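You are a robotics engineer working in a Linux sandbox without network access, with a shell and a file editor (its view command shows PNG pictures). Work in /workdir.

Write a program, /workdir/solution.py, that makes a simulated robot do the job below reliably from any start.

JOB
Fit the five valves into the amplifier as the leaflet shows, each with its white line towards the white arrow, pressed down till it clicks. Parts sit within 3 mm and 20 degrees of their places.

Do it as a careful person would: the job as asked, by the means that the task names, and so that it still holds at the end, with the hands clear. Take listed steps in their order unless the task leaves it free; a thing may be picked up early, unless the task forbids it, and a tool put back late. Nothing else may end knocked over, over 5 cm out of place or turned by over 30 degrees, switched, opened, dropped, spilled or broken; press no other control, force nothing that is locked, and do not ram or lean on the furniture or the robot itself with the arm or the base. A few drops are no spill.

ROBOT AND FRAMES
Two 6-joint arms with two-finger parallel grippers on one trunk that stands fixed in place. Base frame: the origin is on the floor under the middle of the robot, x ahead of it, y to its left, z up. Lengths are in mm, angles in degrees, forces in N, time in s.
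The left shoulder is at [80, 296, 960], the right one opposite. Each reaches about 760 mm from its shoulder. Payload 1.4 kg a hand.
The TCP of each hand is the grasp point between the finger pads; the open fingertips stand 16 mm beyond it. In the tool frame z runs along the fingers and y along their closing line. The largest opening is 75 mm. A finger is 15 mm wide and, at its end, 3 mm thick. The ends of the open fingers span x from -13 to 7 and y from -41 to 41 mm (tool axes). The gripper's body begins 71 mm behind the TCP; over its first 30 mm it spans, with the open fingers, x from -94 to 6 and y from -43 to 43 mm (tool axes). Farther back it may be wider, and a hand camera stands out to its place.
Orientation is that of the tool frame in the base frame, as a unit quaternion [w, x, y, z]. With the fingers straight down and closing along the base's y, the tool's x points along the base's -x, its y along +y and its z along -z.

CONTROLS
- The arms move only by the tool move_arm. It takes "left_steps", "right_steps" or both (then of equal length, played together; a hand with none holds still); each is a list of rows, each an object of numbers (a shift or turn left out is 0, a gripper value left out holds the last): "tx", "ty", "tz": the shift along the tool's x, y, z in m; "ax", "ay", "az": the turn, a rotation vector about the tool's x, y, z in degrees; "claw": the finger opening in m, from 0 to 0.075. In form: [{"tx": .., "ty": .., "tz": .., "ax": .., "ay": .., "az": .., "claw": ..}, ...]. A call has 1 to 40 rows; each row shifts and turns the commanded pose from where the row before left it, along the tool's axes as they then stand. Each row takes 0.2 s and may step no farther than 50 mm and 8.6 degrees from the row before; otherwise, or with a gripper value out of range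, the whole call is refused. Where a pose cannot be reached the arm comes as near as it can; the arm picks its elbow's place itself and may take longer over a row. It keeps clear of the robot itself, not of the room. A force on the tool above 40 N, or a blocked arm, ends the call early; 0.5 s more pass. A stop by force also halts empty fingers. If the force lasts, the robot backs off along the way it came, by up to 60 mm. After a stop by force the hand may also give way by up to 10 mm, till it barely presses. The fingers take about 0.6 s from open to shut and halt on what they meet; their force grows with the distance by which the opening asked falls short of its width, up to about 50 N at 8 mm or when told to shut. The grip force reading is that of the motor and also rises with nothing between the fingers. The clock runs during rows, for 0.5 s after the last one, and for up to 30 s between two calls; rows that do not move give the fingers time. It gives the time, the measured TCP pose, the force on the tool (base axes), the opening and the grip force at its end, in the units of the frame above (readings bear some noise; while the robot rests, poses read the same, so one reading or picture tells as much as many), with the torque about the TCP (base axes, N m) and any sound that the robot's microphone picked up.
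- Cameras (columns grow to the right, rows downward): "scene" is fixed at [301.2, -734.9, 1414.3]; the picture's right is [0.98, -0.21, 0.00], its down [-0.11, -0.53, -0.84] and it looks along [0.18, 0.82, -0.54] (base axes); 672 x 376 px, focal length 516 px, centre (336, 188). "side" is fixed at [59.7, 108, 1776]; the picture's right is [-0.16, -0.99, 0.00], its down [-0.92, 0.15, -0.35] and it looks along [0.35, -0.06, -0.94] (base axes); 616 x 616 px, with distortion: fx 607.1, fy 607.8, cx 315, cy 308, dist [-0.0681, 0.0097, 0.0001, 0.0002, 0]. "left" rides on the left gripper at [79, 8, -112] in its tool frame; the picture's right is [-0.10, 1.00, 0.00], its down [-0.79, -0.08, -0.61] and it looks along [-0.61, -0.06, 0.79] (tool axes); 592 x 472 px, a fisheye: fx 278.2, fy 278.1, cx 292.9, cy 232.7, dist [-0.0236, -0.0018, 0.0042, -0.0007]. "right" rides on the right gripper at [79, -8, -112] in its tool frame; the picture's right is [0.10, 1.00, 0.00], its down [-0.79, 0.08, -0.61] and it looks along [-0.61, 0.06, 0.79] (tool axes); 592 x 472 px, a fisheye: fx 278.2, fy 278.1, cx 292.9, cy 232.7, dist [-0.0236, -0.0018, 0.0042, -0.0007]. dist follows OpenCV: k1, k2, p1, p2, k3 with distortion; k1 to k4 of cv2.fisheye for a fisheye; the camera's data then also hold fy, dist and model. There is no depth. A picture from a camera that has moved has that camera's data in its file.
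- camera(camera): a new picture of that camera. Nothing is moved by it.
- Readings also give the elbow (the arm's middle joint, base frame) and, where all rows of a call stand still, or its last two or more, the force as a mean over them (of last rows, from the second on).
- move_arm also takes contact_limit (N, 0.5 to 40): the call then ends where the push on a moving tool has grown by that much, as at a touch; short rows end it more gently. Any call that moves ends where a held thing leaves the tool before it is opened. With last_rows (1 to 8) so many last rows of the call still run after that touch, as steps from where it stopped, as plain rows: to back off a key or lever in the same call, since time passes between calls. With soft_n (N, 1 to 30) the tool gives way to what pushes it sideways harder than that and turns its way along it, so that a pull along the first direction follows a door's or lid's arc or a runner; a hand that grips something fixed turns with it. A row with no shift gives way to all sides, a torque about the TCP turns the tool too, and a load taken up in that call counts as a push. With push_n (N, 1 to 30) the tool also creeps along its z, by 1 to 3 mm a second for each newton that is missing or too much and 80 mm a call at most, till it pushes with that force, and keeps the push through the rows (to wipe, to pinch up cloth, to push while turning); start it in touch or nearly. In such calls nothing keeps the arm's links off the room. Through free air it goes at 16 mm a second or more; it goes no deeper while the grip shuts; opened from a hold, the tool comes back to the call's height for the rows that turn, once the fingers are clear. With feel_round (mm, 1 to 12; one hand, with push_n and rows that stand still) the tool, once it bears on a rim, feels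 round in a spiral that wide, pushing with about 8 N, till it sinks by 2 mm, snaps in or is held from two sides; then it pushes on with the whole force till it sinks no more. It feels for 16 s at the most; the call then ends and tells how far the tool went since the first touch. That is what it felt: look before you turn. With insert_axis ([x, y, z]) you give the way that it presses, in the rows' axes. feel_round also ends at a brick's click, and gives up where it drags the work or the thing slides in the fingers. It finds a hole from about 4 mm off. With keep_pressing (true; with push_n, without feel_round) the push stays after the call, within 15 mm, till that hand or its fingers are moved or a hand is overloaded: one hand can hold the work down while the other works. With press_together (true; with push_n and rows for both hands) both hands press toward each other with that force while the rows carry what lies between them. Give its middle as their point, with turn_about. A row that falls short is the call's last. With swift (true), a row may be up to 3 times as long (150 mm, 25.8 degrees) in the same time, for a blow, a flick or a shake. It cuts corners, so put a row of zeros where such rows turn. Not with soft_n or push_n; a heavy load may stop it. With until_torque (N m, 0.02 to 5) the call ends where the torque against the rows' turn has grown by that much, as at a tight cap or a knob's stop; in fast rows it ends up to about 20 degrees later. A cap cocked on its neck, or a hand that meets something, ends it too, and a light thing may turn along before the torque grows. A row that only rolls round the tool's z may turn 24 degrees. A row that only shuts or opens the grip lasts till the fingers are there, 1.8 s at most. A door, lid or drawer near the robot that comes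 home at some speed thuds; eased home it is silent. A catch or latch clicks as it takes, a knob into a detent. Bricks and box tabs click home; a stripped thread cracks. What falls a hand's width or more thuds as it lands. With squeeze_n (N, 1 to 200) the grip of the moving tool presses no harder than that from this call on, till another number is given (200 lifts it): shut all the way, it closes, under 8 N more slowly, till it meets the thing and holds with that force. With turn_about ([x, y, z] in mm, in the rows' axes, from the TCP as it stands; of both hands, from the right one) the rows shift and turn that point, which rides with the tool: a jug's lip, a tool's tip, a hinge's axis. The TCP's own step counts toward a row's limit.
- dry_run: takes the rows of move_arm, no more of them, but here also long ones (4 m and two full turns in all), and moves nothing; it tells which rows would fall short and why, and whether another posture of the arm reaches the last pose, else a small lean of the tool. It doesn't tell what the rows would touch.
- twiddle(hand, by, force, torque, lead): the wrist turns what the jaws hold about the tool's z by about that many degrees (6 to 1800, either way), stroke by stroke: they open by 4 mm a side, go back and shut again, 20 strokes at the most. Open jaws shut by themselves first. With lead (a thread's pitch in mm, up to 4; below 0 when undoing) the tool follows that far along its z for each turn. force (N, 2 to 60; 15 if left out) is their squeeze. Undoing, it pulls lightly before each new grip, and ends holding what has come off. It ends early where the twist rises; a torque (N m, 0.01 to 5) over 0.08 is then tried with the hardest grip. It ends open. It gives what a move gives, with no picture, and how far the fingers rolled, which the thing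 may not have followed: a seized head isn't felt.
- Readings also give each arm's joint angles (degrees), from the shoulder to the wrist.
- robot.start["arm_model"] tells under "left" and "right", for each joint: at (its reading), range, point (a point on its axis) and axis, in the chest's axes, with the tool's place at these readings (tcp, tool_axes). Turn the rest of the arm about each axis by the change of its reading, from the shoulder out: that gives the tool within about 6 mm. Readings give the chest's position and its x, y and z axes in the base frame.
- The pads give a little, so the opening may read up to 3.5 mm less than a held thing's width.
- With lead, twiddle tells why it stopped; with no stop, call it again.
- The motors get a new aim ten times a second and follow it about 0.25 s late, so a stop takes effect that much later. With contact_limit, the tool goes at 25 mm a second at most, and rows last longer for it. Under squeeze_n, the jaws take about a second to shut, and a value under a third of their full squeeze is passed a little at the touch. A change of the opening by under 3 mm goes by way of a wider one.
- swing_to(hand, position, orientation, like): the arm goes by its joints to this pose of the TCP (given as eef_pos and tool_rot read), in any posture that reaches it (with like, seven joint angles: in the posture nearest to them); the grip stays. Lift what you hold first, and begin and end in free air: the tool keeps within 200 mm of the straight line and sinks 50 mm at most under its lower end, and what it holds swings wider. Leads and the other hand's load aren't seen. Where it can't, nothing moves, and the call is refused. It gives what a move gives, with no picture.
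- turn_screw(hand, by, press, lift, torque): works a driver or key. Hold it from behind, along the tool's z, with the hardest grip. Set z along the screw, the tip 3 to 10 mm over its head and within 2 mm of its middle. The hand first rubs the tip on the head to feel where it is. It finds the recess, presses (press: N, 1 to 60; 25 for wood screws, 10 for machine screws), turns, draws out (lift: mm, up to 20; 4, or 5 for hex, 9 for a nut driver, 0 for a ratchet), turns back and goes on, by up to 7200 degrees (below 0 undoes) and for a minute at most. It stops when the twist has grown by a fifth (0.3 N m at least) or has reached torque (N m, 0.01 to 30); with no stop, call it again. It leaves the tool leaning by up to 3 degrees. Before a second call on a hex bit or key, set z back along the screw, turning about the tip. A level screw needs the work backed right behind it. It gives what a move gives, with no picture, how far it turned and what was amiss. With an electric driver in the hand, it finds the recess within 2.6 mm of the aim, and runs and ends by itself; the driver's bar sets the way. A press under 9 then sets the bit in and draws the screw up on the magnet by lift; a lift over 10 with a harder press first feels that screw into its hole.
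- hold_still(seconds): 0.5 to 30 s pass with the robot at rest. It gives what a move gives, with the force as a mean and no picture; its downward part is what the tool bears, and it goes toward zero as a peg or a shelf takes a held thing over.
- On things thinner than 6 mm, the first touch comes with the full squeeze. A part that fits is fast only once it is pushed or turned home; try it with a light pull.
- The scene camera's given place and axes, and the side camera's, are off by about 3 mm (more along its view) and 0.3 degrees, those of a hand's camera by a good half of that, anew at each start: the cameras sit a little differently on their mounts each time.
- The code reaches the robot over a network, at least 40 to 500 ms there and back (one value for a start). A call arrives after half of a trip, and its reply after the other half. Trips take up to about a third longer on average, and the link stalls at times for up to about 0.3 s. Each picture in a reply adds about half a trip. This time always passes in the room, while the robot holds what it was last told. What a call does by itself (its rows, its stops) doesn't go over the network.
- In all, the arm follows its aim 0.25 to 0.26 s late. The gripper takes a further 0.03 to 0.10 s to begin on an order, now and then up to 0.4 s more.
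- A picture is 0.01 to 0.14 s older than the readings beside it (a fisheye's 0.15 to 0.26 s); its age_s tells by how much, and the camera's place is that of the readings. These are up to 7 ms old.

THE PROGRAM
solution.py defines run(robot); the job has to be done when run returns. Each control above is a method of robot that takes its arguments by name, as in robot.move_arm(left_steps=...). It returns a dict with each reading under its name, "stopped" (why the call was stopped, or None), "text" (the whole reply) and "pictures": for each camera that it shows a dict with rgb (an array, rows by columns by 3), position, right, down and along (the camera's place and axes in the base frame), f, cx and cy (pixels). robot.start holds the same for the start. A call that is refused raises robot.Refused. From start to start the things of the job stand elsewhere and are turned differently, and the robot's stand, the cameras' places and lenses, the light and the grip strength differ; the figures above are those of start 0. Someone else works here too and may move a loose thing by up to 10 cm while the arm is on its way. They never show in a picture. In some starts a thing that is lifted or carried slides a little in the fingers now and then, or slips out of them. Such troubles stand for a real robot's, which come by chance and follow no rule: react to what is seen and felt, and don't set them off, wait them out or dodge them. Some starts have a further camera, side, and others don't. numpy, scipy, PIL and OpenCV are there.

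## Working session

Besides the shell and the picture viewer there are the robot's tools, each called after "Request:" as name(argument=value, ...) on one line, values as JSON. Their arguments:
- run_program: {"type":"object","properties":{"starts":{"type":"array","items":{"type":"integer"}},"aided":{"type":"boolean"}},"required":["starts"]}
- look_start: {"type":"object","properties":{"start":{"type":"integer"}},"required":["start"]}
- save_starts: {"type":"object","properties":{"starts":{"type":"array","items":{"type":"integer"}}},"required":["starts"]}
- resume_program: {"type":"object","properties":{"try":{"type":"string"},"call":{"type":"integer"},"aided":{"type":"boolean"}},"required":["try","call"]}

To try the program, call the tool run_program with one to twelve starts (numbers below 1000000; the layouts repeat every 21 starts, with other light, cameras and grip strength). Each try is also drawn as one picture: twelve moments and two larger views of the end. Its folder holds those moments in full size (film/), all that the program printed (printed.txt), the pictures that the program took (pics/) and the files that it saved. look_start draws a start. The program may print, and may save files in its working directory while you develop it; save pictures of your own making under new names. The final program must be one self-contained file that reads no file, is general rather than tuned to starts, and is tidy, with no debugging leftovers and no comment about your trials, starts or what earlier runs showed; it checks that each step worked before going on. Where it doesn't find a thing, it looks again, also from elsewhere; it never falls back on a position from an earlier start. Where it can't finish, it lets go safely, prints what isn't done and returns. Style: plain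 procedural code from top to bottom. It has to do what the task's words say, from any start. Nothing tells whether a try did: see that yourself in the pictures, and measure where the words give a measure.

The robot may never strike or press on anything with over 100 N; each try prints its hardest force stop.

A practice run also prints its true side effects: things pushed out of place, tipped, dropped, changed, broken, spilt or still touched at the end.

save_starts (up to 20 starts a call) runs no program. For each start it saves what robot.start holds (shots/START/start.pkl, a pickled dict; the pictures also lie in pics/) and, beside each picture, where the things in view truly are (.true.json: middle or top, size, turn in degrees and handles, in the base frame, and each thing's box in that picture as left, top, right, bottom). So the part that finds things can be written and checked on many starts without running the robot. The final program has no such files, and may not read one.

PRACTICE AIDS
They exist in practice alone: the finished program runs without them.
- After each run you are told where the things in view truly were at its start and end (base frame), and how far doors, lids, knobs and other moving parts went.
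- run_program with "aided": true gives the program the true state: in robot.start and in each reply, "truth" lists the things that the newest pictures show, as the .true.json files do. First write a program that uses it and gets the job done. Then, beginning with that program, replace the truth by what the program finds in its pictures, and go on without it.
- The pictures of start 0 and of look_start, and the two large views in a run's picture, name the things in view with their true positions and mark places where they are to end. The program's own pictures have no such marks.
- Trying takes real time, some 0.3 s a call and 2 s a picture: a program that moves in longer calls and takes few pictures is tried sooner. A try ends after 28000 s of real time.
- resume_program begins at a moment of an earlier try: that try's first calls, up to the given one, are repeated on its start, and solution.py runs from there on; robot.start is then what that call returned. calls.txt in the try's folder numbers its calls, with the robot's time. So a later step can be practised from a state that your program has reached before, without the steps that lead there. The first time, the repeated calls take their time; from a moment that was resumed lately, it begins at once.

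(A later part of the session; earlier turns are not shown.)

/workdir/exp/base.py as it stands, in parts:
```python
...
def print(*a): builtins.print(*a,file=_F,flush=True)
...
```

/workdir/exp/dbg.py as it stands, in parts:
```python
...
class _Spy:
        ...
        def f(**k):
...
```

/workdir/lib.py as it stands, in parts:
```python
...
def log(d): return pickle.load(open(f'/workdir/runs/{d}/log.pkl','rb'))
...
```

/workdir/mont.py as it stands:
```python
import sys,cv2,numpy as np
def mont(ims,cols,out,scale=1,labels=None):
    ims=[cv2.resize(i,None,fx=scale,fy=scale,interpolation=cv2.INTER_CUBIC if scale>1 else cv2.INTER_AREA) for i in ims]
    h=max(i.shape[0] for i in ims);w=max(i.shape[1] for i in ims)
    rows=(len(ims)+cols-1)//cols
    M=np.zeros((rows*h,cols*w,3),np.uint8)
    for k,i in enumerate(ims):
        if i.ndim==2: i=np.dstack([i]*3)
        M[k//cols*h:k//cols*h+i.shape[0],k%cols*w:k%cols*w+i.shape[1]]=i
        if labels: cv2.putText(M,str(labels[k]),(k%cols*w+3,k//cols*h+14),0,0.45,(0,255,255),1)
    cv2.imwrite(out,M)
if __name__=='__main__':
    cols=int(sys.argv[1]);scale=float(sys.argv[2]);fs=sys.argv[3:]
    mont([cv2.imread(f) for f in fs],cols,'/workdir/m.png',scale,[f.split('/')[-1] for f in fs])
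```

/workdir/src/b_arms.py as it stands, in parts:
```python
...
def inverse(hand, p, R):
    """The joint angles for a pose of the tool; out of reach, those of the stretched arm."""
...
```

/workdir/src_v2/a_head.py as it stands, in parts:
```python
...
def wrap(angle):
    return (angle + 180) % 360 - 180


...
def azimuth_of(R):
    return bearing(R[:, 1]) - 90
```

```bash
cd /workdir && sed -n '252,305p;372,436p' runs/025_start172/log.txt | sed -E 's/array|np\.(int|float)64//g; s/ +/ /g' | cut -c1-175 | grep -v ' pic '
```

```text
 647.1 see po [379.2 315.5 760.9] [1.7 0.9] [0.55] True err [-0.6 4.1 1.4] tilt 0 z 760 dyaw 2
 650.9 see po [380.3 316.4 761. ] [1.7 0.3] [0.55] True err [0.5 4.5 1.5] tilt 0 z 760 dyaw 4
 654.6 see po [380.3 314.8 761.5] [1.1 1. ] [0.52] True err [0.1 3.4 2. ] tilt 0 z 760 dyaw 4
 658.3 see po [379.6 314.8 760.3] [1.4 1. ] [0.55] True err [-0.4 3.5 0.8] tilt 0 z 760 dyaw 4
 666.4 load [-144.2 507.4 -30.5] ax [0.7 1.3] ln -37 [0.57, 0.57] g [45.1 0.9 53.5] w 27.8 err [0.5 3.2 2.2] tilt 1 z 792 dyaw 3
 666.4 plan_carry left ..
 666.4 plan_carry -> [2, '[-0.8 0.6 0. ]']
 666.4 put_down left [ 403.9 -139.7 760. ] [0. 0. 1.] [-0.8 0.6 0. ]
 675.3 load [-126.7 51.2 -41.3] ax [ 1.1 -0.4] ln -39 [0.6, 0.6] g [45.4 0.7 53.5] w 27.8 err [-0.2 1.6 2.4] tilt 2 z 780 dyaw 2
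 680.0 load [-119.8 50.7 -45. ] ax [0.1 0.2] ln -38 [0.6, 0.6] g [45.7 0.5 53.6] w 27.8 err [-0.1 1.5 2.7] tilt 2 z 776 dyaw 2
 684.5 touch_down left 44
 697.9 let_go left 63.6
 702.8 advance ('power', ([ 403.9, -142.3, 760. ])) 3
 702.8 inspect right ('power', ([ 403.9, -142.3, 760. ])) 24.6
 719.1 see po [ 405. -142. 759.2] [-0.2 -0.2] [0.54] True err [-2.1 0.1 -1.3] tilt 0 z 760 dyaw 1
 719.1 plan ('power', ([ 405. , -142. , 759.2])) ..
 719.1 plan -> [1.2, 'right', 'az-30/t30', None]
 719.1 pick_up right ('power', ([ 405. , -142. , 759.2])) az-30/t30
 728.7 see po [ 406.9 -142.6 761.1] [0.3 0.2] [0.49] True err [ 0.2 -0.3 0.6] tilt 0 z 760 dyaw 0
 733.6 see po [ 407.2 -144.2 761.9] [0.2 0.3] [0.44] True err [ 0.4 -1.8 1.4] tilt 0 z 760 dyaw 0
 737.6 see po [ 407.4 -143.7 762.1] [ 0.4 -0.2] [0.47] True err [ 0.8 -1.6 1.6] tilt 0 z 760 dyaw 0
 741.6 see po [ 408.1 -144. 762.3] [0.2 0.4] [0.47] True err [ 1.2 -1.4 1.8] tilt 0 z 760 dyaw 0
 748.0 STOP stopped in row 6 (right hand): the held thing left the tool; the commanded pose is now the measured one
 748.0 TEXT move_arm stopped in row 6 (right hand): the held thing left the tool; the commanded pose is now the measured one
 750.3 pick_up -> False
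 750.3 advance -> False
 750.3 free_hand left
 752.0 free_hand right
 752.0 let_go right 14.0
 758.8 amp_in_place
 764.6 survey
 808.6 VALVES [('re', [522.0, 299.0, 817.0], 's'), ('po', [409.0, -143.0, 804.0], 's')] {'xy': ([424., 190.]), 'yaw': -4}
 808.6 advance ('power', ([ 408.8, -142.4, 760.1])) 3
 808.6 inspect right ('power', ([ 408.8, -142.4, 760.1])) 24.2
 835.7 see po [ 412.8 -142.4 759.8] [0.2 0.2] [0.5] False err [ 0.7 0.8 -0.7] tilt 0 z 760 dyaw -63
 972.4 see re [526.9 302.3 758.4] [1.2 0.5] [0.43] True err [ 0.6 2.4 -1.6] tilt 0 z 760 dyaw -1
 976.3 see re [527.1 302.6 758.4] [1.4 0.2] [0.47] True err [ 1. 2.5 -1.6] tilt 0 z 760 dyaw -1
 980.4 see re [526.8 302.4 758.9] [1.4 0.4] [0.43] True err [ 0.7 2.5 -1.1] tilt 0 z 760 dyaw -1
 988.6 load [ 0.1 546.7 -34.8] ax [-0.5 0.5] ln -23 [0.48, 0.48] g [46.7 3.2 57.3] w 41.4 err [ 0.3 1.1 -1.6] tilt 2 z 790 dyaw -1
 988.6 plan_carry left ..
 988.6 plan_carry -> [5, '[-0.9 0.4 0. ]']
 988.6 put_down left [ 349.5 -140.8 760. ] [0. 0. 1.] [-0.9 0.4 0. ]
 997.8 load [-181.4 107. -38.6] ax [ 0.1 -0.6] ln -24 [0.52, 0.52] g [47. 3.2 56.5] w 41.4 err [2.7 1.5 2.6] tilt 1 z 783 dyaw -1
1003.0 load [-177.4 106.2 -46.5] ax [-0. -0.3] ln -23 [0.52, 0.53] g [47.6 3.4 56.3] w 41.4 err [2.5 2. 2.7] tilt 1 z 774 dyaw -1
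1007.4 touch_down left 44
1019.5 let_go left 75
1024.9 advance ('rectifier', ([ 347.6, -143.7, 760. ])) 4
1024.9 inspect right ('rectifier', ([ 347.6, -143.7, 760. ])) 28.5
1041.2 see re [ 346.2 -142.4 759.7] [-0.1 -0.7] [0.53] True err [-2.1 0.7 -0.3] tilt 0 z 760 dyaw -1
1041.2 plan ('rectifier', ([ 346.2, -142.4, 759.7])) ..
1041.2 plan -> [1.8, 'right', 'az-10/t30', None]
1041.2 pick_up right ('rectifier', ([ 346.2, -142.4, 759.7])) az-10/t30
1049.3 see re [ 347. -142.4 761. ] [0.2 0.3] [0.52] True err [-1. 1.7 1. ] tilt 0 z 760 dyaw 0
1052.8 see re [ 347.3 -142.3 760.6] [-0.2 0.3] [0.53] True err [-1. 1.8 0.6] tilt 0 z 760 dyaw -2
1056.8 see re [ 348.3 -141.9 761.3] [-0.1 0.2] [0.48] True err [-0. 2. 1.3] tilt 0 z 760 dyaw 0
1060.8 see re [ 347.4 -142.1 760.8] [0.4 0.3] [0.47] True err [-0.4 2. 0.8] tilt 0 z 760 dyaw 0
1067.7 STOP stopped in row 6 (right hand): the held thing left the tool; the commanded pose is now the measured one
1067.7 HEARD thud
1067.7 TEXT move_arm stopped in row 6 (right hand): the held thing left the tool; the commanded pose is now the measured one
1070.0 pick_up -> False
1070.0 advance -> False
1070.0 free_hand left
1071.5 free_hand right
1071.5 let_go right 14.0
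1079.1 amp_in_place
1084.0 survey
1205.8 VALVES [('re', [263.0, 388.0, 776.0], 'L')] {'xy': ([428., 190.]), 'yaw': -4}
1205.8 advance ('rectifier', ([269.3, 440.7, 769.7])) 4
1205.8 inspect left ('rectifier', ([269.3, 440.7, 769.7])) 23.4
1223.3 TEXT move_arm left hand out of reach, approached as far as the arm can: row 24 (row 24: the arm would meet the robot's body; short by 5.0 mm and 1.0 degrees)
1235.3 SEE FAILED re [269.3 440.7 769.7] [ -7. -56.5] [0.19] False err [ 92.9 1009.6 756. ] tilt 84 z -14 dyaw ?
1237.2 TEXT move_arm left hand out of reach, approached as far as the arm can: row 4 (row 4: the arm would meet the robot's body; short by 2.0 mm and 5.0 degrees)
1238.8 inspect -> False
1238.8 advance -> False
1238.8 free_hand left
1238.8 TEXT move_arm left hand out of reach, approached as far as the arm can: row 1 (row 1: the arm would meet the robot's body; short by 13.0 mm and 1.0 degrees)
```

```bash
cd /workdir && ls runs/025_start172/film; cat > t42.py <<'EOF'
from lib import *
L=log('025_start172');ims=[];lab=[]
for r in L:
    if 1055<r['t']<1110:
        t=[(np.round(t['centre']).tolist(),t['tilt'],t['yaw']) for t in r['truth'] if t['name'].startswith('tall')]
        print(r['n'],r['t'],r['hand'],r['by'],t)
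a=cv2.imread('runs/025_start172/film.png');print(a.shape)
fs=sorted(glob.glob('runs/025_start172/film/*'));ims=[cv2.imread(f) for f in fs[-5:-1]];print([i.shape for i in ims])
mont(ims,2,'m.png',labels=[f[-25:] for f in fs[-5:-1]])
EOF
OMP_NUM_THREADS=1 python3 t42.py
```

```text
00_0s.png
01_39s.png
02_80s.png
03_155s.png
04_225s.png
05_319s.png
06_399s.png
07_558s.png
08_765s.png
09_946s.png
10_1113s.png
11_1253s.png
142 1056.8 right ['advance', 'pick_up', 'place_camera'] [([351.0, -143.0, 814.0], 0, -112.0)]
143 1060.8 right ['advance', 'pick_up', 'place_camera'] [([351.0, -143.0, 814.0], 0, -112.0)]
144 1084.0 right ['<genexpr>', 'look_at', 'place_camera'] [([171.0, -622.0, 20.0], 84, 59.0)]
145 1097.4 left ['survey', 'look_at', 'place_camera'] [([171.0, -622.0, 20.0], 84, 59.0)]
146 1101.6 left ['survey', 'look_at', 'place_camera'] [([171.0, -622.0, 20.0], 84, 59.0)]
147 1106.8 left ['survey', 'look_at', 'place_camera'] [([171.0, -622.0, 20.0], 84, 59.0)]
(1000, 1280, 3)
[(400, 640, 3), (400, 640, 3), (400, 640, 3), (400, 640, 3)]
```

View /workdir/m.png

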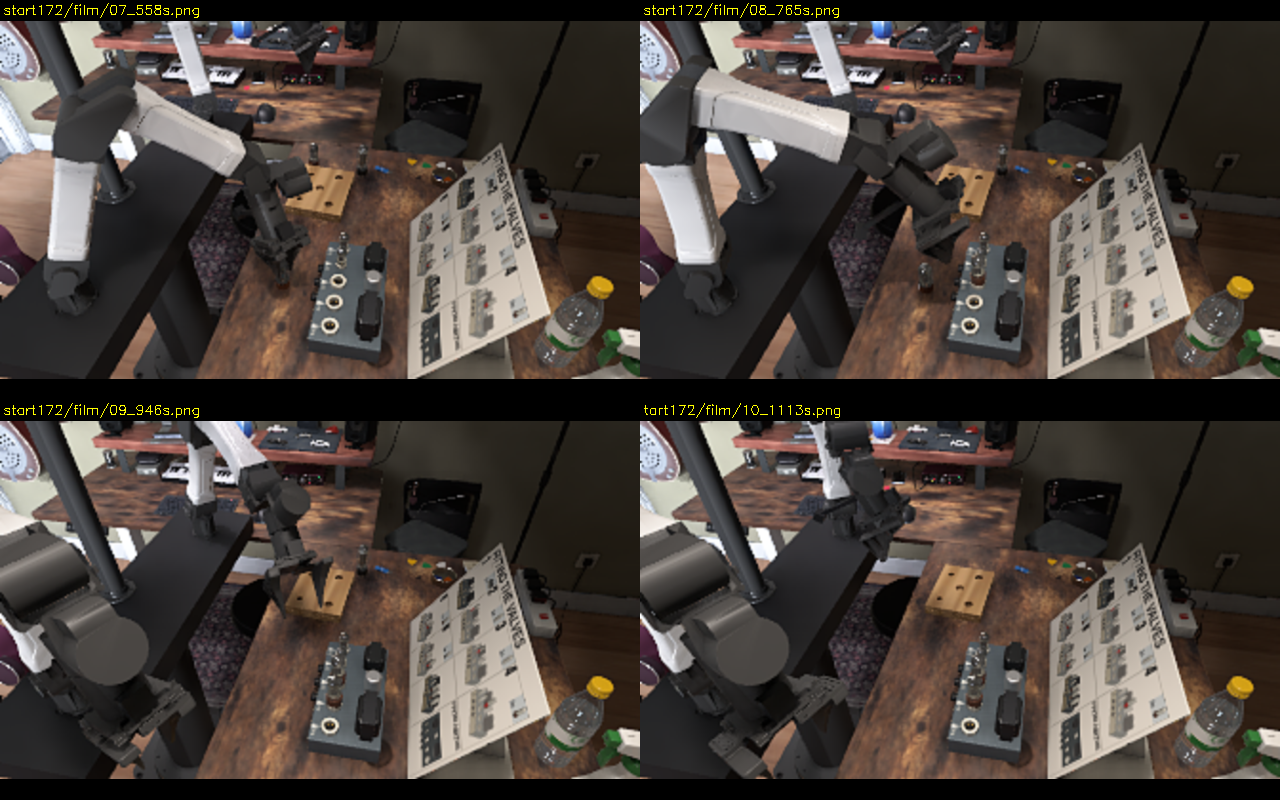

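```bash
cd /workdir && cat > t42.py <<'EOF'
from lib import *
L=log('025_start172')
for r in L[-2:]:
    p,R=r['read'];print(r['n'],r['t'],r['hand'],p,wrap(azimuth_of(R)),np.degrees(np.arccos(-R[2,2])),inverse(r['hand'],p,R))
print(sorted({(round(r['opening'],1)) for r in L}))
EOF
OMP_NUM_THREADS=1 python3 t42.py; grep -h "meet" runs/025_start172/log.txt | head -3 | cut -c60-260; f() { sed -n "$2" runs/025_start$1/log.txt | sed -E 's/array|np\.(int|float)64//g; s/ +/ /g' | cut -c1-150; }; echo 171; f 171 398,423p; echo 179;  f 179 570,593p
```

```text
156 1205.8 left [353.3 -53.7 980. ] -10.99799614387814 35.459553820770104 [ 55.6  24.3  78.1  50.7 114.   38.8]
157 1235.3 left [247.7 374.5 868.1] 53.26356063745442 29.23010543850218 [-13.2 -25.4 151.4  31.3 108.9  36. ]
[19.4, 19.7, 20.0, 26.9, 27.6, 27.7, 27.8, 27.9, 31.7, 31.9, 39.8, 40.1, 41.4, 55.5, 55.6, 55.7, 62.8, 63.5, 63.7, 63.8, 63.9, 74.4, 74.7, 74.9, 75.0, 75.1]
 as far as the arm can: row 24 (row 24: the arm would meet the robot's body; short by 5.0 mm and 1.0 degrees)
 as far as the arm can: row 4 (row 4: the arm would meet the robot's body; short by 2.0 mm and 5.0 degrees)
as far as the arm can: row 1 (row 1: the arm would meet the robot's body; short by 13.0 mm and 1.0 degrees)
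171
 735.0 advance ('power', ([661.6, 332.8, 758.5])) 3
 735.0 inspect left ('power', ([661.6, 332.8, 758.5])) 3.1
 749.1 pic 180 l [623.9 332.1 903.9] 
 749.1 see po [670.2 329.7 761.6] [0.1 0.1] [0.49] False err [-5. -1.1 2.1] tilt 0 z 760 dyaw 38
 749.1 plan ('power', ([670.2, 329.7, 761.6])) ..
 749.1 plan -> [14.2, 'left', 'az-10/t45', None]
 749.1 pick_up left ('power', ([670.2, 329.7, 761.6])) az-10/t45
 757.2 pic 181 l [667.2 330.9 883. ] 
 757.2 see po [670.6 331.8 761.8] [-0.5 0.3] [0.44] False err [-5. 1.2 2.3] tilt 0 z 760 dyaw 38
 761.3 pic 182 l [667.5 332.5 858.4] 
 761.3 see po [672. 332.9 762.3] [-0.7 0.7] [0.38] False err [-3.8 2.5 2.7] tilt 0 z 760 dyaw 38
 765.4 pic 183 l [671.9 333.5 853.6] 
 765.4 see po [672. 330.3 762. ] [-0.5 0.7] [0.35] False err [-3.7 0. 2.5] tilt 0 z 760 dyaw 38
 769.5 pic 184 l [673.2 333.4 849.8] 
 769.5 see po [672.6 330.3 761.4] [-0.7 0.7] [0.39] False err [-3.2 -0.1 1.9] tilt 0 z 760 dyaw 38
 773.4 pic 185 l [671.5 332.2 844.5] 
 773.4 see po [673. 329.8 761.3] [-0.4 0.5] [0.34] False err [-2.6 -0.6 1.8] tilt 0 z 760 dyaw 38
 777.1 pic 186 l [669.9 331.8 843. ] 
 777.1 see po [673.2 329.2 761.2] [-0.3 0.5] [0.37] False err [-2.2 -1.3 1.7] tilt 0 z 760 dyaw 38
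 780.8 pic 187 l [670.3 330.9 843. ] 
 780.8 see po [673.6 329.9 761. ] [-0.1 0.6] [0.32] False err [-1.8 -0.6 1.5] tilt 0 z 760 dyaw 38
 784.5 pic 188 l [669.5 331.8 843.2] 
 784.5 see po [673.5 331.2 760.7] [0.2 0.3] [0.38] False err [-1.6 0.6 1.2] tilt 0 z 760 dyaw 38
 788.5 pic 189 l [671.8 331.9 842.9] 
 788.5 see po [673.7 330.1 761.2] [0.1 0.3] [0.37] False err [-1.5 -0.6 1.7] tilt 0 z 760 dyaw 38
 788.5 pick_up -> False
179
1258.5 pic 191 l [385.1 160.8 919.1] 
1258.5 see re [418.1 152.8 763.2] [0.1 0.7] [0.58] True err [-5.5 2. 3.2] tilt 0 z 760 dyaw -4
1258.5 plan ('rectifier', ([418.1, 152.8, 763.2])) ..
1258.5 plan -> [12.8, 'left', 'az-40/t40', None]
1258.5 pick_up left ('rectifier', ([418.1, 152.8, 763.2])) az-40/t40
1265.3 pic 192 l [413.4 151.1 903.7] 
1265.3 see re [420.5 151.7 761.6] [0.4 0.5] [0.56] True err [-2.8 0.8 1.6] tilt 0 z 760 dyaw -4
1270.1 pic 193 l [416.5 151.3 857. ] 
1270.1 see re [422.7 151.8 761.1] [0. 1.3] [0.45] True err [-1. 1.5 1.1] tilt 0 z 760 dyaw -4
1274.2 pic 194 l [416.8 150.6 847.4] 
1274.2 see re [423.1 151.4 760.4] [0.3 1.2] [0.46] True err [-0.3 1.1 0.4] tilt 0 z 760 dyaw -4
1278.2 pic 195 l [419.4 150.1 841.5] 
1278.2 see re [423.7 151.1 759.9] [0.4 1.2] [0.45] True err [ 0.4 0.8 -0.2] tilt 0 z 760 dyaw -4
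1282.0 pic 196 l [420.9 149.6 841.8] 
1282.0 see re [424. 150.7 760.4] [0.5 0.9] [0.44] True err [0.8 0.1 0.3] tilt 0 z 760 dyaw -4
1285.8 pic 197 l [422.1 149.6 842. ] 
1285.8 see re [423.3 149.6 760.1] [0.6 1. ] [0.42] True err [ 0.3 -0.9 0.1] tilt 0 z 760 dyaw -4
1289.6 pic 198 l [422.5 148.9 842.6] 
1289.6 see re [423.8 149.6 760.4] [0.6 0.9] [0.45] True err [ 0.7 -1. 0.4] tilt 0 z 760 dyaw -4
1293.5 pic 199 l [423.6 148.1 843.7] 
1293.5 see re [422.6 149.7 759.9] [1.1 0.5] [0.44] True err [-0. -1.3 -0.1] tilt 0 z 760 dyaw -4
1297.4 pic 200 l [421.8 149.5 841.9] 
1297.4 see re [422.7 148.6 760.1] [0.9 0.8] [0.43] True err [-0.2 -2.1 0.1] tilt 0 z 760 dyaw -4
1297.4 pick_up -> False
```

```bash
cd /workdir && cat > t43.py <<'EOF'
import re,sys,numpy as np
H={'sm':46+36,'po':72+41,'re':74+60}
for d in sys.argv[1:]:
    L=open(f'runs/{d}/log.txt').read().splitlines();out=[]
    for i,l in enumerate(L):
        m=re.search(r"pick_up (l|r)\w+ \('(..)\w+', array\(\[(.*?)\]",l)
        if m:
            f=np.array(m.group(3).split(','),float)
            n=next((x for x in L[i+1:i+4] if ' pic ' in x),None)
            if n is None: continue
            p=np.array(re.search(r'\[(.*?)\]',n).group(1).split(),float);r=re.search(r'reg.*?q(\S+) \S+ \[(.*?)\]',n)
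            if r and float(r.group(1))>=.5: p-=np.array(r.group(2).split(),float)
            out.append('%s%+d'%(m.group(1),round(p[2]-f[2]-H[m.group(2)])))
        elif 'STOP' in l: out.append('STOP'+re.search(r'\((.)',l).group(1))
        elif re.search(r' insert [lr]',l): out.append('I'+l.split()[-2][0])
    print(d[-3:],*out)
EOF
python3 t43.py $(ls runs | grep -E '^02[25]_')
```

```text
126 l-3 Il l-2 r+0 Ir l-2 r-1 Ir l-63 r-66 r+2 Ir l-2 r+0 Ir
127 r-1 Ir l-2 Il l-3 r-2 Ir l-2 r-2 Ir l+0 r+0 Ir
129 l-2 l-2 Il STOPl l-4 l+1 l+2 l+1 l+0 l+1 l+1 l+0 l+0
136 r+3 Ir STOPr l+2 r+2 Ir STOPr l-1 r+0 Ir STOPr l+8 r+3 Ir STOPr STOPr STOPr r+1 Ir STOPr l+2 l-2 l+4 l-2 r-26 r+1 Ir
170 l+1 Il l+1 Il l-2 Il STOPl l+1 r+2 Ir l+1 r+1 r+3 Ir
171 l-2 l-2 Il STOPl l-1 r+1 Ir r-2 Ir STOPr l+8 l+8 l+7 l+6 r-4 Ir STOPr l+4 r+1 Ir STOPr
172 r-1 Ir l+0 r+1 Ir l-2 r-2 Ir l-1 r-1 STOPr r-2 Ir l+0 r+1 STOPr
173 r+0 r+1 Ir l-2 r+0 Ir r-2 Ir l-3 r+0 Ir l-78 l-80 l+0 r+0 Ir
174 l+0 Il l+0 Il l+0 Il STOPl l-69 l-69 r+2 Ir STOPr l+4 r-5 Ir
179 r-1 Ir l-4 r-1 r-1 r-2 r-1 r-1 r-1 r-2 r+0 r+0 r-1 Ir l+0 r-2 Ir STOPr l-6 r-2 Ir STOPr l+6 l+8 l+6 l+4 r+2 Ir STOPr
183 l-2 Il l-1 r-1 Ir r-1 Ir r+0 Ir l-3 r+0 Ir r+0 Ir
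186 r+0 Ir r-2 Ir l+0 r-3 r-2 Ir STOPr l+7 r-3 r-1 Ir STOPr l+7 r-1 Ir STOPr l+16 l+18 r+2 r+0 r+0 Ir STOPr
```

```bash
cd /workdir; ls; wc -l src/*.py; cat src/a_head.py src/b_arms.py
```

```text
build.sh
ed.py
edges.py
exp
ins.py
kin.py
lib.py
m.png
m1.png
m_a.txt
m_b.txt
m_leaf.png
m_scene.png
m_side.png
mock.py
mont.py
pics
runs
shots
sm.sh
solution.py
src
src_v1
src_v2
start0
summ.py
summ2.py
summ3.py
t1.pkl
t1.py
t10.py
t11.py
t12.py
t13.py
t14.py
t15.py
t16.pkl
t16.py
t17.pkl
t17.py
t18.py
t19.py
t2.py
t20.py
t21.py
t22.py
t23.py
t24.py
t25.py
t26.py
t27.pkl
t27.py
t28.py
t29.py
t3.py
t30.py
t31.pkl
t31.py
t32.py
t33.pkl
t33.py
t34.py
t35.py
t36.py
t37.py
t38.py
t39.py
t4.py
t40.py
t41.py
t42.py
t43.py
t5.py
t6.py
t7.py
t8.py
t9.pkl
t9.py
vis.py
   98 src/a_head.py
  217 src/b_arms.py
  183 src/c_picture.py
  196 src/d_valve.py
  237 src/e_plan.py
  198 src/f_see.py
  234 src/g_act.py
   60 src/h_run.py
 1423 total
"""Fit five valves into the amplifier, in the leaflet's order, white lines towards the arrows.

Lengths are in mm and angles in degrees, in the robot's base frame. All seeing is done with the
two hand cameras, by fitting outline models of the amplifier and the valves to their pictures.
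"""
from itertools import product

import cv2
import numpy as np
from scipy.optimize import least_squares
from scipy.spatial.transform import Rotation

UP = np.array([0.0, 0.0, 1.0])
CAMERA = np.array([79.0, 0.0, -112.0])  # a hand's camera in its tool frame
TABLE, RACK_TOP, RACK_SEAT, CHASSIS = 760.0, 788.0, 781.0, 812.8

# The sockets V1 to V5: the valve that the leaflet shows in each, and its place along the row.
ORDER = ["small", "small", "power", "power", "rectifier"]
SOCKET_Y = [100.0, 58.0, 8.0, -44.0, -97.0]
RING = {"small": (820.0, 11.5, 7.07), "power": (824.2, 16.1, 10.6), "rectifier": (824.2, 16.1, 10.6)}

# Each valve from its pins up. Outlines are (height, radius) along the glass, the getter dome, the base and the
# plates; rims are the circles of dome, mica discs and base. line is the white line on the side (from, to, radius,
# half width), stripe its continuation over the top, and plain the contrast at which it counts as seen. tint is the
# range of the base's warmth, lying the height of the middle and the slope of the axis when it lies on its side.
SHAPE = {
    "small": dict(
        height=56, radius=10.5, width=19.8, grip=46, lying=(10.5, 0), tint=(-0.15, 0.15), plain=0.14,
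        outlines=[[(9, 10.65), (46, 10.5), (50, 9.7), (54, 7)], [(47, 8.5), (50, 7.8), (53, 5)], [(21, 6.95), (35, 6.9)]],
        rims=[(45.8, 8.9), (37.6, 8.8), (18.7, 8.9), (7.5, 8.6)],
        line=(9.1, 42, 10.2, 1.35), stripe=[(47, 10.3), (50, 9.7), (52.3, 8.5), (54, 7), (55.2, 4.8)]),
    "power": dict(
        height=87, radius=16, width=27.6, grip=72, lying=(15, -2), tint=(0.25, 0.7), plain=0.25,
        outlines=[[(35, 14.6), (75, 14.3), (82, 11), (86, 5.6)], [(77.5, 13), (81, 10.4), (84.5, 6.6)],
                  [(13, 15.5), (33, 15.9)], [(45, 9.5), (60, 9.4)]],
        rims=[(78.3, 12.1), (66.6, 11.9), (39.4, 12), (32.6, 14.3), (13.2, 15.5)],
        line=(12.1, 32.6, 15.9, 2), stripe=[(78.5, 13), (82, 11), (84, 8.7), (86, 5.6), (86.7, 3)]),
    "rectifier": dict(
        height=108, radius=21.5, width=41, grip=74, lying=(22, 6), tint=(-0.15, 0.2), plain=0.25,
        outlines=[[(35, 14.7), (48, 17.5), (62, 20.6), (72, 21.2), (84, 18.8), (94, 16.4), (101, 12.5)],
                  [(100, 12.5), (104, 9.3), (107, 6.4)], [(14, 15.7), (33, 15.7)], [(46, 11.8), (84, 11.6)]],
        rims=[(100.4, 12), (89.1, 12.3), (39.8, 11.5), (33.7, 14.6), (13.4, 15.4)],
        line=(12.7, 33.5, 16, 1.9), stripe=[(103, 11), (104.5, 9.5), (106, 7.5), (107.2, 5.2), (107.8, 3)]),
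}


# ---------------------------------------------------------------- geometry

def spin(vector):
    """The rotation matrix of a rotation vector in degrees."""
    return Rotation.from_rotvec(np.array(vector, float), degrees=True).as_matrix()


def spin_of(matrix):
    return Rotation.from_matrix(matrix).as_rotvec(degrees=True)


def rx(angle):
    c, s = np.cos(np.radians(angle)), np.sin(np.radians(angle))
    return np.array([[1, 0, 0], [0, c, -s], [0, s, c]])


def ry(angle):
    c, s = np.cos(np.radians(angle)), np.sin(np.radians(angle))
    return np.array([[c, 0, s], [0, 1, 0], [-s, 0, c]])


def rz(angle):
    c, s = np.cos(np.radians(angle)), np.sin(np.radians(angle))
    return np.array([[c, -s, 0], [s, c, 0], [0, 0, 1]])


def unit(v):
    return v / (np.linalg.norm(v, axis=-1, keepdims=True) + 1e-9)


def heading(angle):
    """The level unit vector (or vectors) of a compass angle."""
    a = np.radians(angle)
    return np.stack([np.cos(a), np.sin(a), 0 * a], -1)


def bearing(v):
    return np.degrees(np.arctan2(v[1], v[0]))


def wrap(angle):
    return (angle + 180) % 360 - 180


def tool(azimuth, tilt):
    """Fingers leaning from straight down towards the azimuth, closing level."""
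    return rz(azimuth) @ ry(180 - tilt)


def azimuth_of(R):
    return bearing(R[:, 1]) - 90



def align(a, b):
    """The smallest rotation that takes direction a to direction b."""
    normal = np.cross(a, b)
    return spin(unit(normal) * np.degrees(np.arctan2(np.linalg.norm(normal), a @ b)))


# ---------------------------------------------------------------- the arms

SIDE = {"left": 1, "right": -1}
LOWEST, HIGHEST = np.array([-148, -88, 24, -88, 2, -118]), np.array([173, 118, 175, 88, 178, 118])
STIFFNESS = np.array([80, 80, 80, 10, 10, 10])  # N m per radian
JOB = {}  # the robot, its newest readings, the arms, and all that has been found on the table


def forward(hand, q):
    """The tool's pose at six joint angles."""
    s = SIDE[hand]
    R = rz(-s * q[0])
    p = (60, 300 * s, 960) + R @ (20, 0, 0)
    for bend, link in ((q[1], (0, 0, 264)), (q[2] - 90, (245, 0, 60)), (q[3], (74, 0, 0))):
        R = R @ ry(bend)
        p = p + R @ link
    R = R @ rz(s * (q[4] - 90)) @ rx(-s * q[5])
    return p + R @ (166.3, 0, -44), R @ ry(90)


def inverse(hand, p, R):
    """The joint angles for a pose of the tool; out of reach, those of the stretched arm."""
    s, upper, fore = SIDE[hand], 264, np.hypot(245, 60)
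    wrist = p - R @ (44, 0, 166.3) - (60, 300 * s, 960)
    M = rz(-bearing(wrist)) @ R @ ry(-90)
    pitch, yaw = bearing((M[0, 0], -M[2, 0])), np.degrees(np.arcsin(np.clip(M[1, 0], -1, 1)))
    roll = bearing((rz(-yaw) @ ry(-pitch) @ M)[1:, 1])
    out = np.hypot(*wrist[:2]) - 20 - 74 * np.cos(np.radians(pitch))
    up = wrist[2] + 74 * np.sin(np.radians(pitch))
    d = np.clip(np.hypot(out, up), 40, upper + fore - 0.01)
    lift = bearing((up, out)) - np.degrees(np.arccos((upper ** 2 + d * d - fore ** 2) / (2 * upper * d)))
    elbow = 180 + bearing((245, 60)) - np.degrees(np.arccos((upper ** 2 + fore ** 2 - d * d) / (2 * upper * fore)))
    return np.array([-s * bearing(wrist), lift, elbow, pitch - lift - elbow + 90, 90 + s * yaw, -s * roll])


def margin(q):
    """The degrees left to the nearest joint limit; those of the stretching elbow gain little reach, and count half."""
    return min(((q - LOWEST) * (1, 1, 0.5, 1, 1, 1)).min(), (HIGHEST - q).min())


def shoulder(arm):
    return np.array([60, 300 * SIDE[arm["hand"]], 960])


def reading(arm, name):
    return JOB["readings"][arm["hand"] + "_" + name]


def read_pose(arm):
    w, x, y, z = reading(arm, "tool_rot")
    return np.array(reading(arm, "eef_pos"), float), Rotation.from_quat([x, y, z, w]).as_matrix()


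def read_joints(arm):
    return np.delete(reading(arm, "joint angles"), 2)


def play(q):
    """The degrees by which each joint trails its command; the shoulder's friction grows with its load."""
    return np.array([0.24, 0.85 + np.sin(np.radians(abs(q[1]))), 0.72, 0.72, 0.6, 0.55])


def true_pose(arm, q=None):
    """Where the tool really is: the readings, corrected by the arm's calibration and its latest sighting."""
    p, R = forward(arm["hand"], (read_joints(arm) if q is None else q) + arm["offsets"][:6])
    return p + arm["offsets"][6:] + arm["shift"], arm["twist"] @ R


def joints_for(arm, p, R):
    return inverse(arm["hand"], p - arm["offsets"][6:] - arm["shift"], arm["twist"].T @ R) - arm["offsets"][:6]


def within_reach(arm, p, R):
    """Joint angles for a pose, which is drawn towards the shoulder if the arm would be too stretched."""
    inwards = unit((shoulder(arm) - p) * (1, 1, 0))
    for drawn in range(0, 200, 2):
        q = joints_for(arm, p + drawn * inwards, R)
        if q[2] > LOWEST[2] + 12:
            break
    return np.clip(q, LOWEST + 5, HIGHEST - 5)


def calibrate():
    """Fit the amplifier's place and each arm's joint offsets and base shift to all sightings so far."""
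    amp, arms = JOB["amp"], JOB["arms"]

    def misfit(x):
        amp.update(xy=x[:2], yaw=x[2])
        parts = []
        for arm, offsets in zip(arms, x[3:].reshape(2, 9)):
            arm.update(offsets=offsets, shift=np.zeros(3), twist=np.eye(3))
            parts.append(offsets / (1, 1.5, 2, 2.5, 2.5, 2.5, 4, 4, 4))
            for q, place, attitude in arm["sightings"]:
                p, R = true_pose(arm, q)
                parts += [(p - on_amp(amp, place)) / 3, spin_of(R @ (rz(x[2]) @ attitude).T)]
        return np.concatenate(parts)

    guess = np.r_[amp["xy"], amp["yaw"], arms[0]["offsets"], arms[1]["offsets"]]
    misfit(least_squares(misfit, guess, loss="soft_l1", f_scale=2, x_scale="jac", max_nfev=8).x)


def play_rows(arm, rows, **options):
    """Run rows of one arm; False if the robot stopped them or fell short."""
    for i in range(0, len(rows), 40):
        JOB["readings"] = JOB["robot"].move_arm(**{arm["hand"] + "_steps": rows[i:i + 40]}, **options)
        JOB["clicked"] |= "snap" in str(JOB["readings"].get("heard"))
        if JOB["readings"]["stopped"] or "out of reach" in JOB["readings"]["text"]:
            arm.update(aim=read_pose(arm), adrift=True)
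            return False
    return True


def command(arm, path, rest=3):
    """Aim at joint angles one after the other, and rest at the last."""
    rows = []
    for q in path:
        (p0, R0), (p, R) = arm["aim"], forward(arm["hand"], q)
        turn = spin_of(R0.T @ R)
        n = 1 + int(max(np.linalg.norm(p - p0) / 45, np.linalg.norm(turn) / 8))
        for i in range(n):
            shift = (p - p0) @ R0 @ spin(turn * i / n) / n / 1000
            rows.append(dict(zip(("tx", "ty", "tz", "ax", "ay", "az"), map(float, [*shift, *turn / n]))))
        arm["aim"] = (p, R)
    return play_rows(arm, rows + [{}] * rest)


def follow(arm, path, rest=3):
    """Go through joint angles, leading each joint by its play so that it really gets there."""
    way = np.clip(np.diff([read_joints(arm), *path], axis=0) / 0.08, -1, 1)
    if not command(arm, path + arm["trim"] + play(path[-1]) * way, rest):
        return False
    missed = path[-1] - read_joints(arm)
    if rest and np.abs(missed).max() < 1:
        arm["trim"] = np.clip(arm["trim"] + 0.15 * missed * np.abs(way[-1]), -0.6, 0.6)
    return True


def straight(arm, start, end, pace):
    """Joint angles along the straight line between two poses."""
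    (p0, R0), (p, R) = start, end
    turn = spin_of(R @ R0.T)
    n = 1 + int(max(np.linalg.norm(p - p0) / pace, np.linalg.norm(turn) * 4 / pace))
    return [within_reach(arm, p0 + s * (p - p0), spin(s * turn) @ R0) for s in np.arange(1, n + 1) / n]


def glide(arm, p, R, pace=8, tries=1):
    """Go straight to a pose nearby; further tries take out what the readings show to be left."""
    for _ in range(tries):
        if not follow(arm, np.array(straight(arm, true_pose(arm), (p, R), pace))):
            return False
        if np.linalg.norm(true_pose(arm)[0] - p) < 0.6:
            break
    return True


def rise(arm, height, pace=8):
    p, R = true_pose(arm)
    return glide(arm, p + height * UP, R, pace)


def travel(arm, p, R):
    """Go up, across and down to a pose, no higher than what stands in between asks for."""
    start, things = true_pose(arm), obstacles(stray=0 if arm["load"] else 80)
    for level in np.arange(max(start[0][2], p[2]), 1100, 15).tolist() + [1100]:
        top, over = (np.r_[start[0][:2], level], start[1]), (np.r_[p[:2], level], R)
        a, b = within_reach(arm, *top), within_reach(arm, *over)
        across = np.linspace(a, b, 2 + int(np.max(np.abs(b - a) / (3.5, 3.5, 3.5, 6, 6, 6))))
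        points = np.vstack([hand_points(arm, reading(arm, "gripper_width")), load_points(arm)])
        if all(clearance(points, *true_pose(arm, q), things) > 20 for q in across):
            break
    if not follow(arm, np.array(straight(arm, start, top, 20)), rest=0):
        return False
    if arm["adrift"]:
        # After a stop the robot's aim is known only roughly; a swing sets it anew.
        x, y, z, w = Rotation.from_matrix(arm["aim"][1]).as_quat().tolist()
        try:
            JOB["readings"] = JOB["robot"].swing_to(hand=arm["hand"], position=arm["aim"][0].tolist(), orientation=[w, x, y, z])
            arm["adrift"] = False
        except JOB["robot"].Refused:
            pass
    return follow(arm, np.array([*across[1:], *straight(arm, over, (p, R), 15)]))


def park(arm):
    side = SIDE[arm["hand"]]
    p = np.array([330.0, 440 * side, 1030])
    return np.linalg.norm(true_pose(arm)[0] - p) < 50 or travel(arm, p, tool(25 * side, 25))


def set_opening(arm, width):
    return play_rows(arm, [{"claw": float(np.clip(width, 0, 75)) / 1000}] * (6 if width == 0 else 4), squeeze_n=40)


def leaning(arm, q, force):
    """The aim at which the soft joints, held at q, press down with this force (N)."""
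    p = forward(arm["hand"], q)[0]
    levers = np.array([forward(arm["hand"], q + np.degrees(1e-4) * e)[0] - p for e in np.eye(6)]) / 0.1
    return q + np.degrees(levers @ -UP * force / STIFFNESS)


def bend(arm, q, force):
    """The angle by which the aim strays from the tool when it presses down; from about 20 the robot soon stops."""
    return np.linalg.norm(spin_of(forward(arm["hand"], leaning(arm, q, force))[1] @ forward(arm["hand"], q)[1].T))


def sinking(arm, p, R):
    """The aim that makes the hand sink to a pose, with the joints' play taken up."""
    q = joints_for(arm, p, R)
    return q + arm["trim"] + play(q) * np.clip((q - joints_for(arm, p + UP, R)) / 0.04, -1, 1)
```

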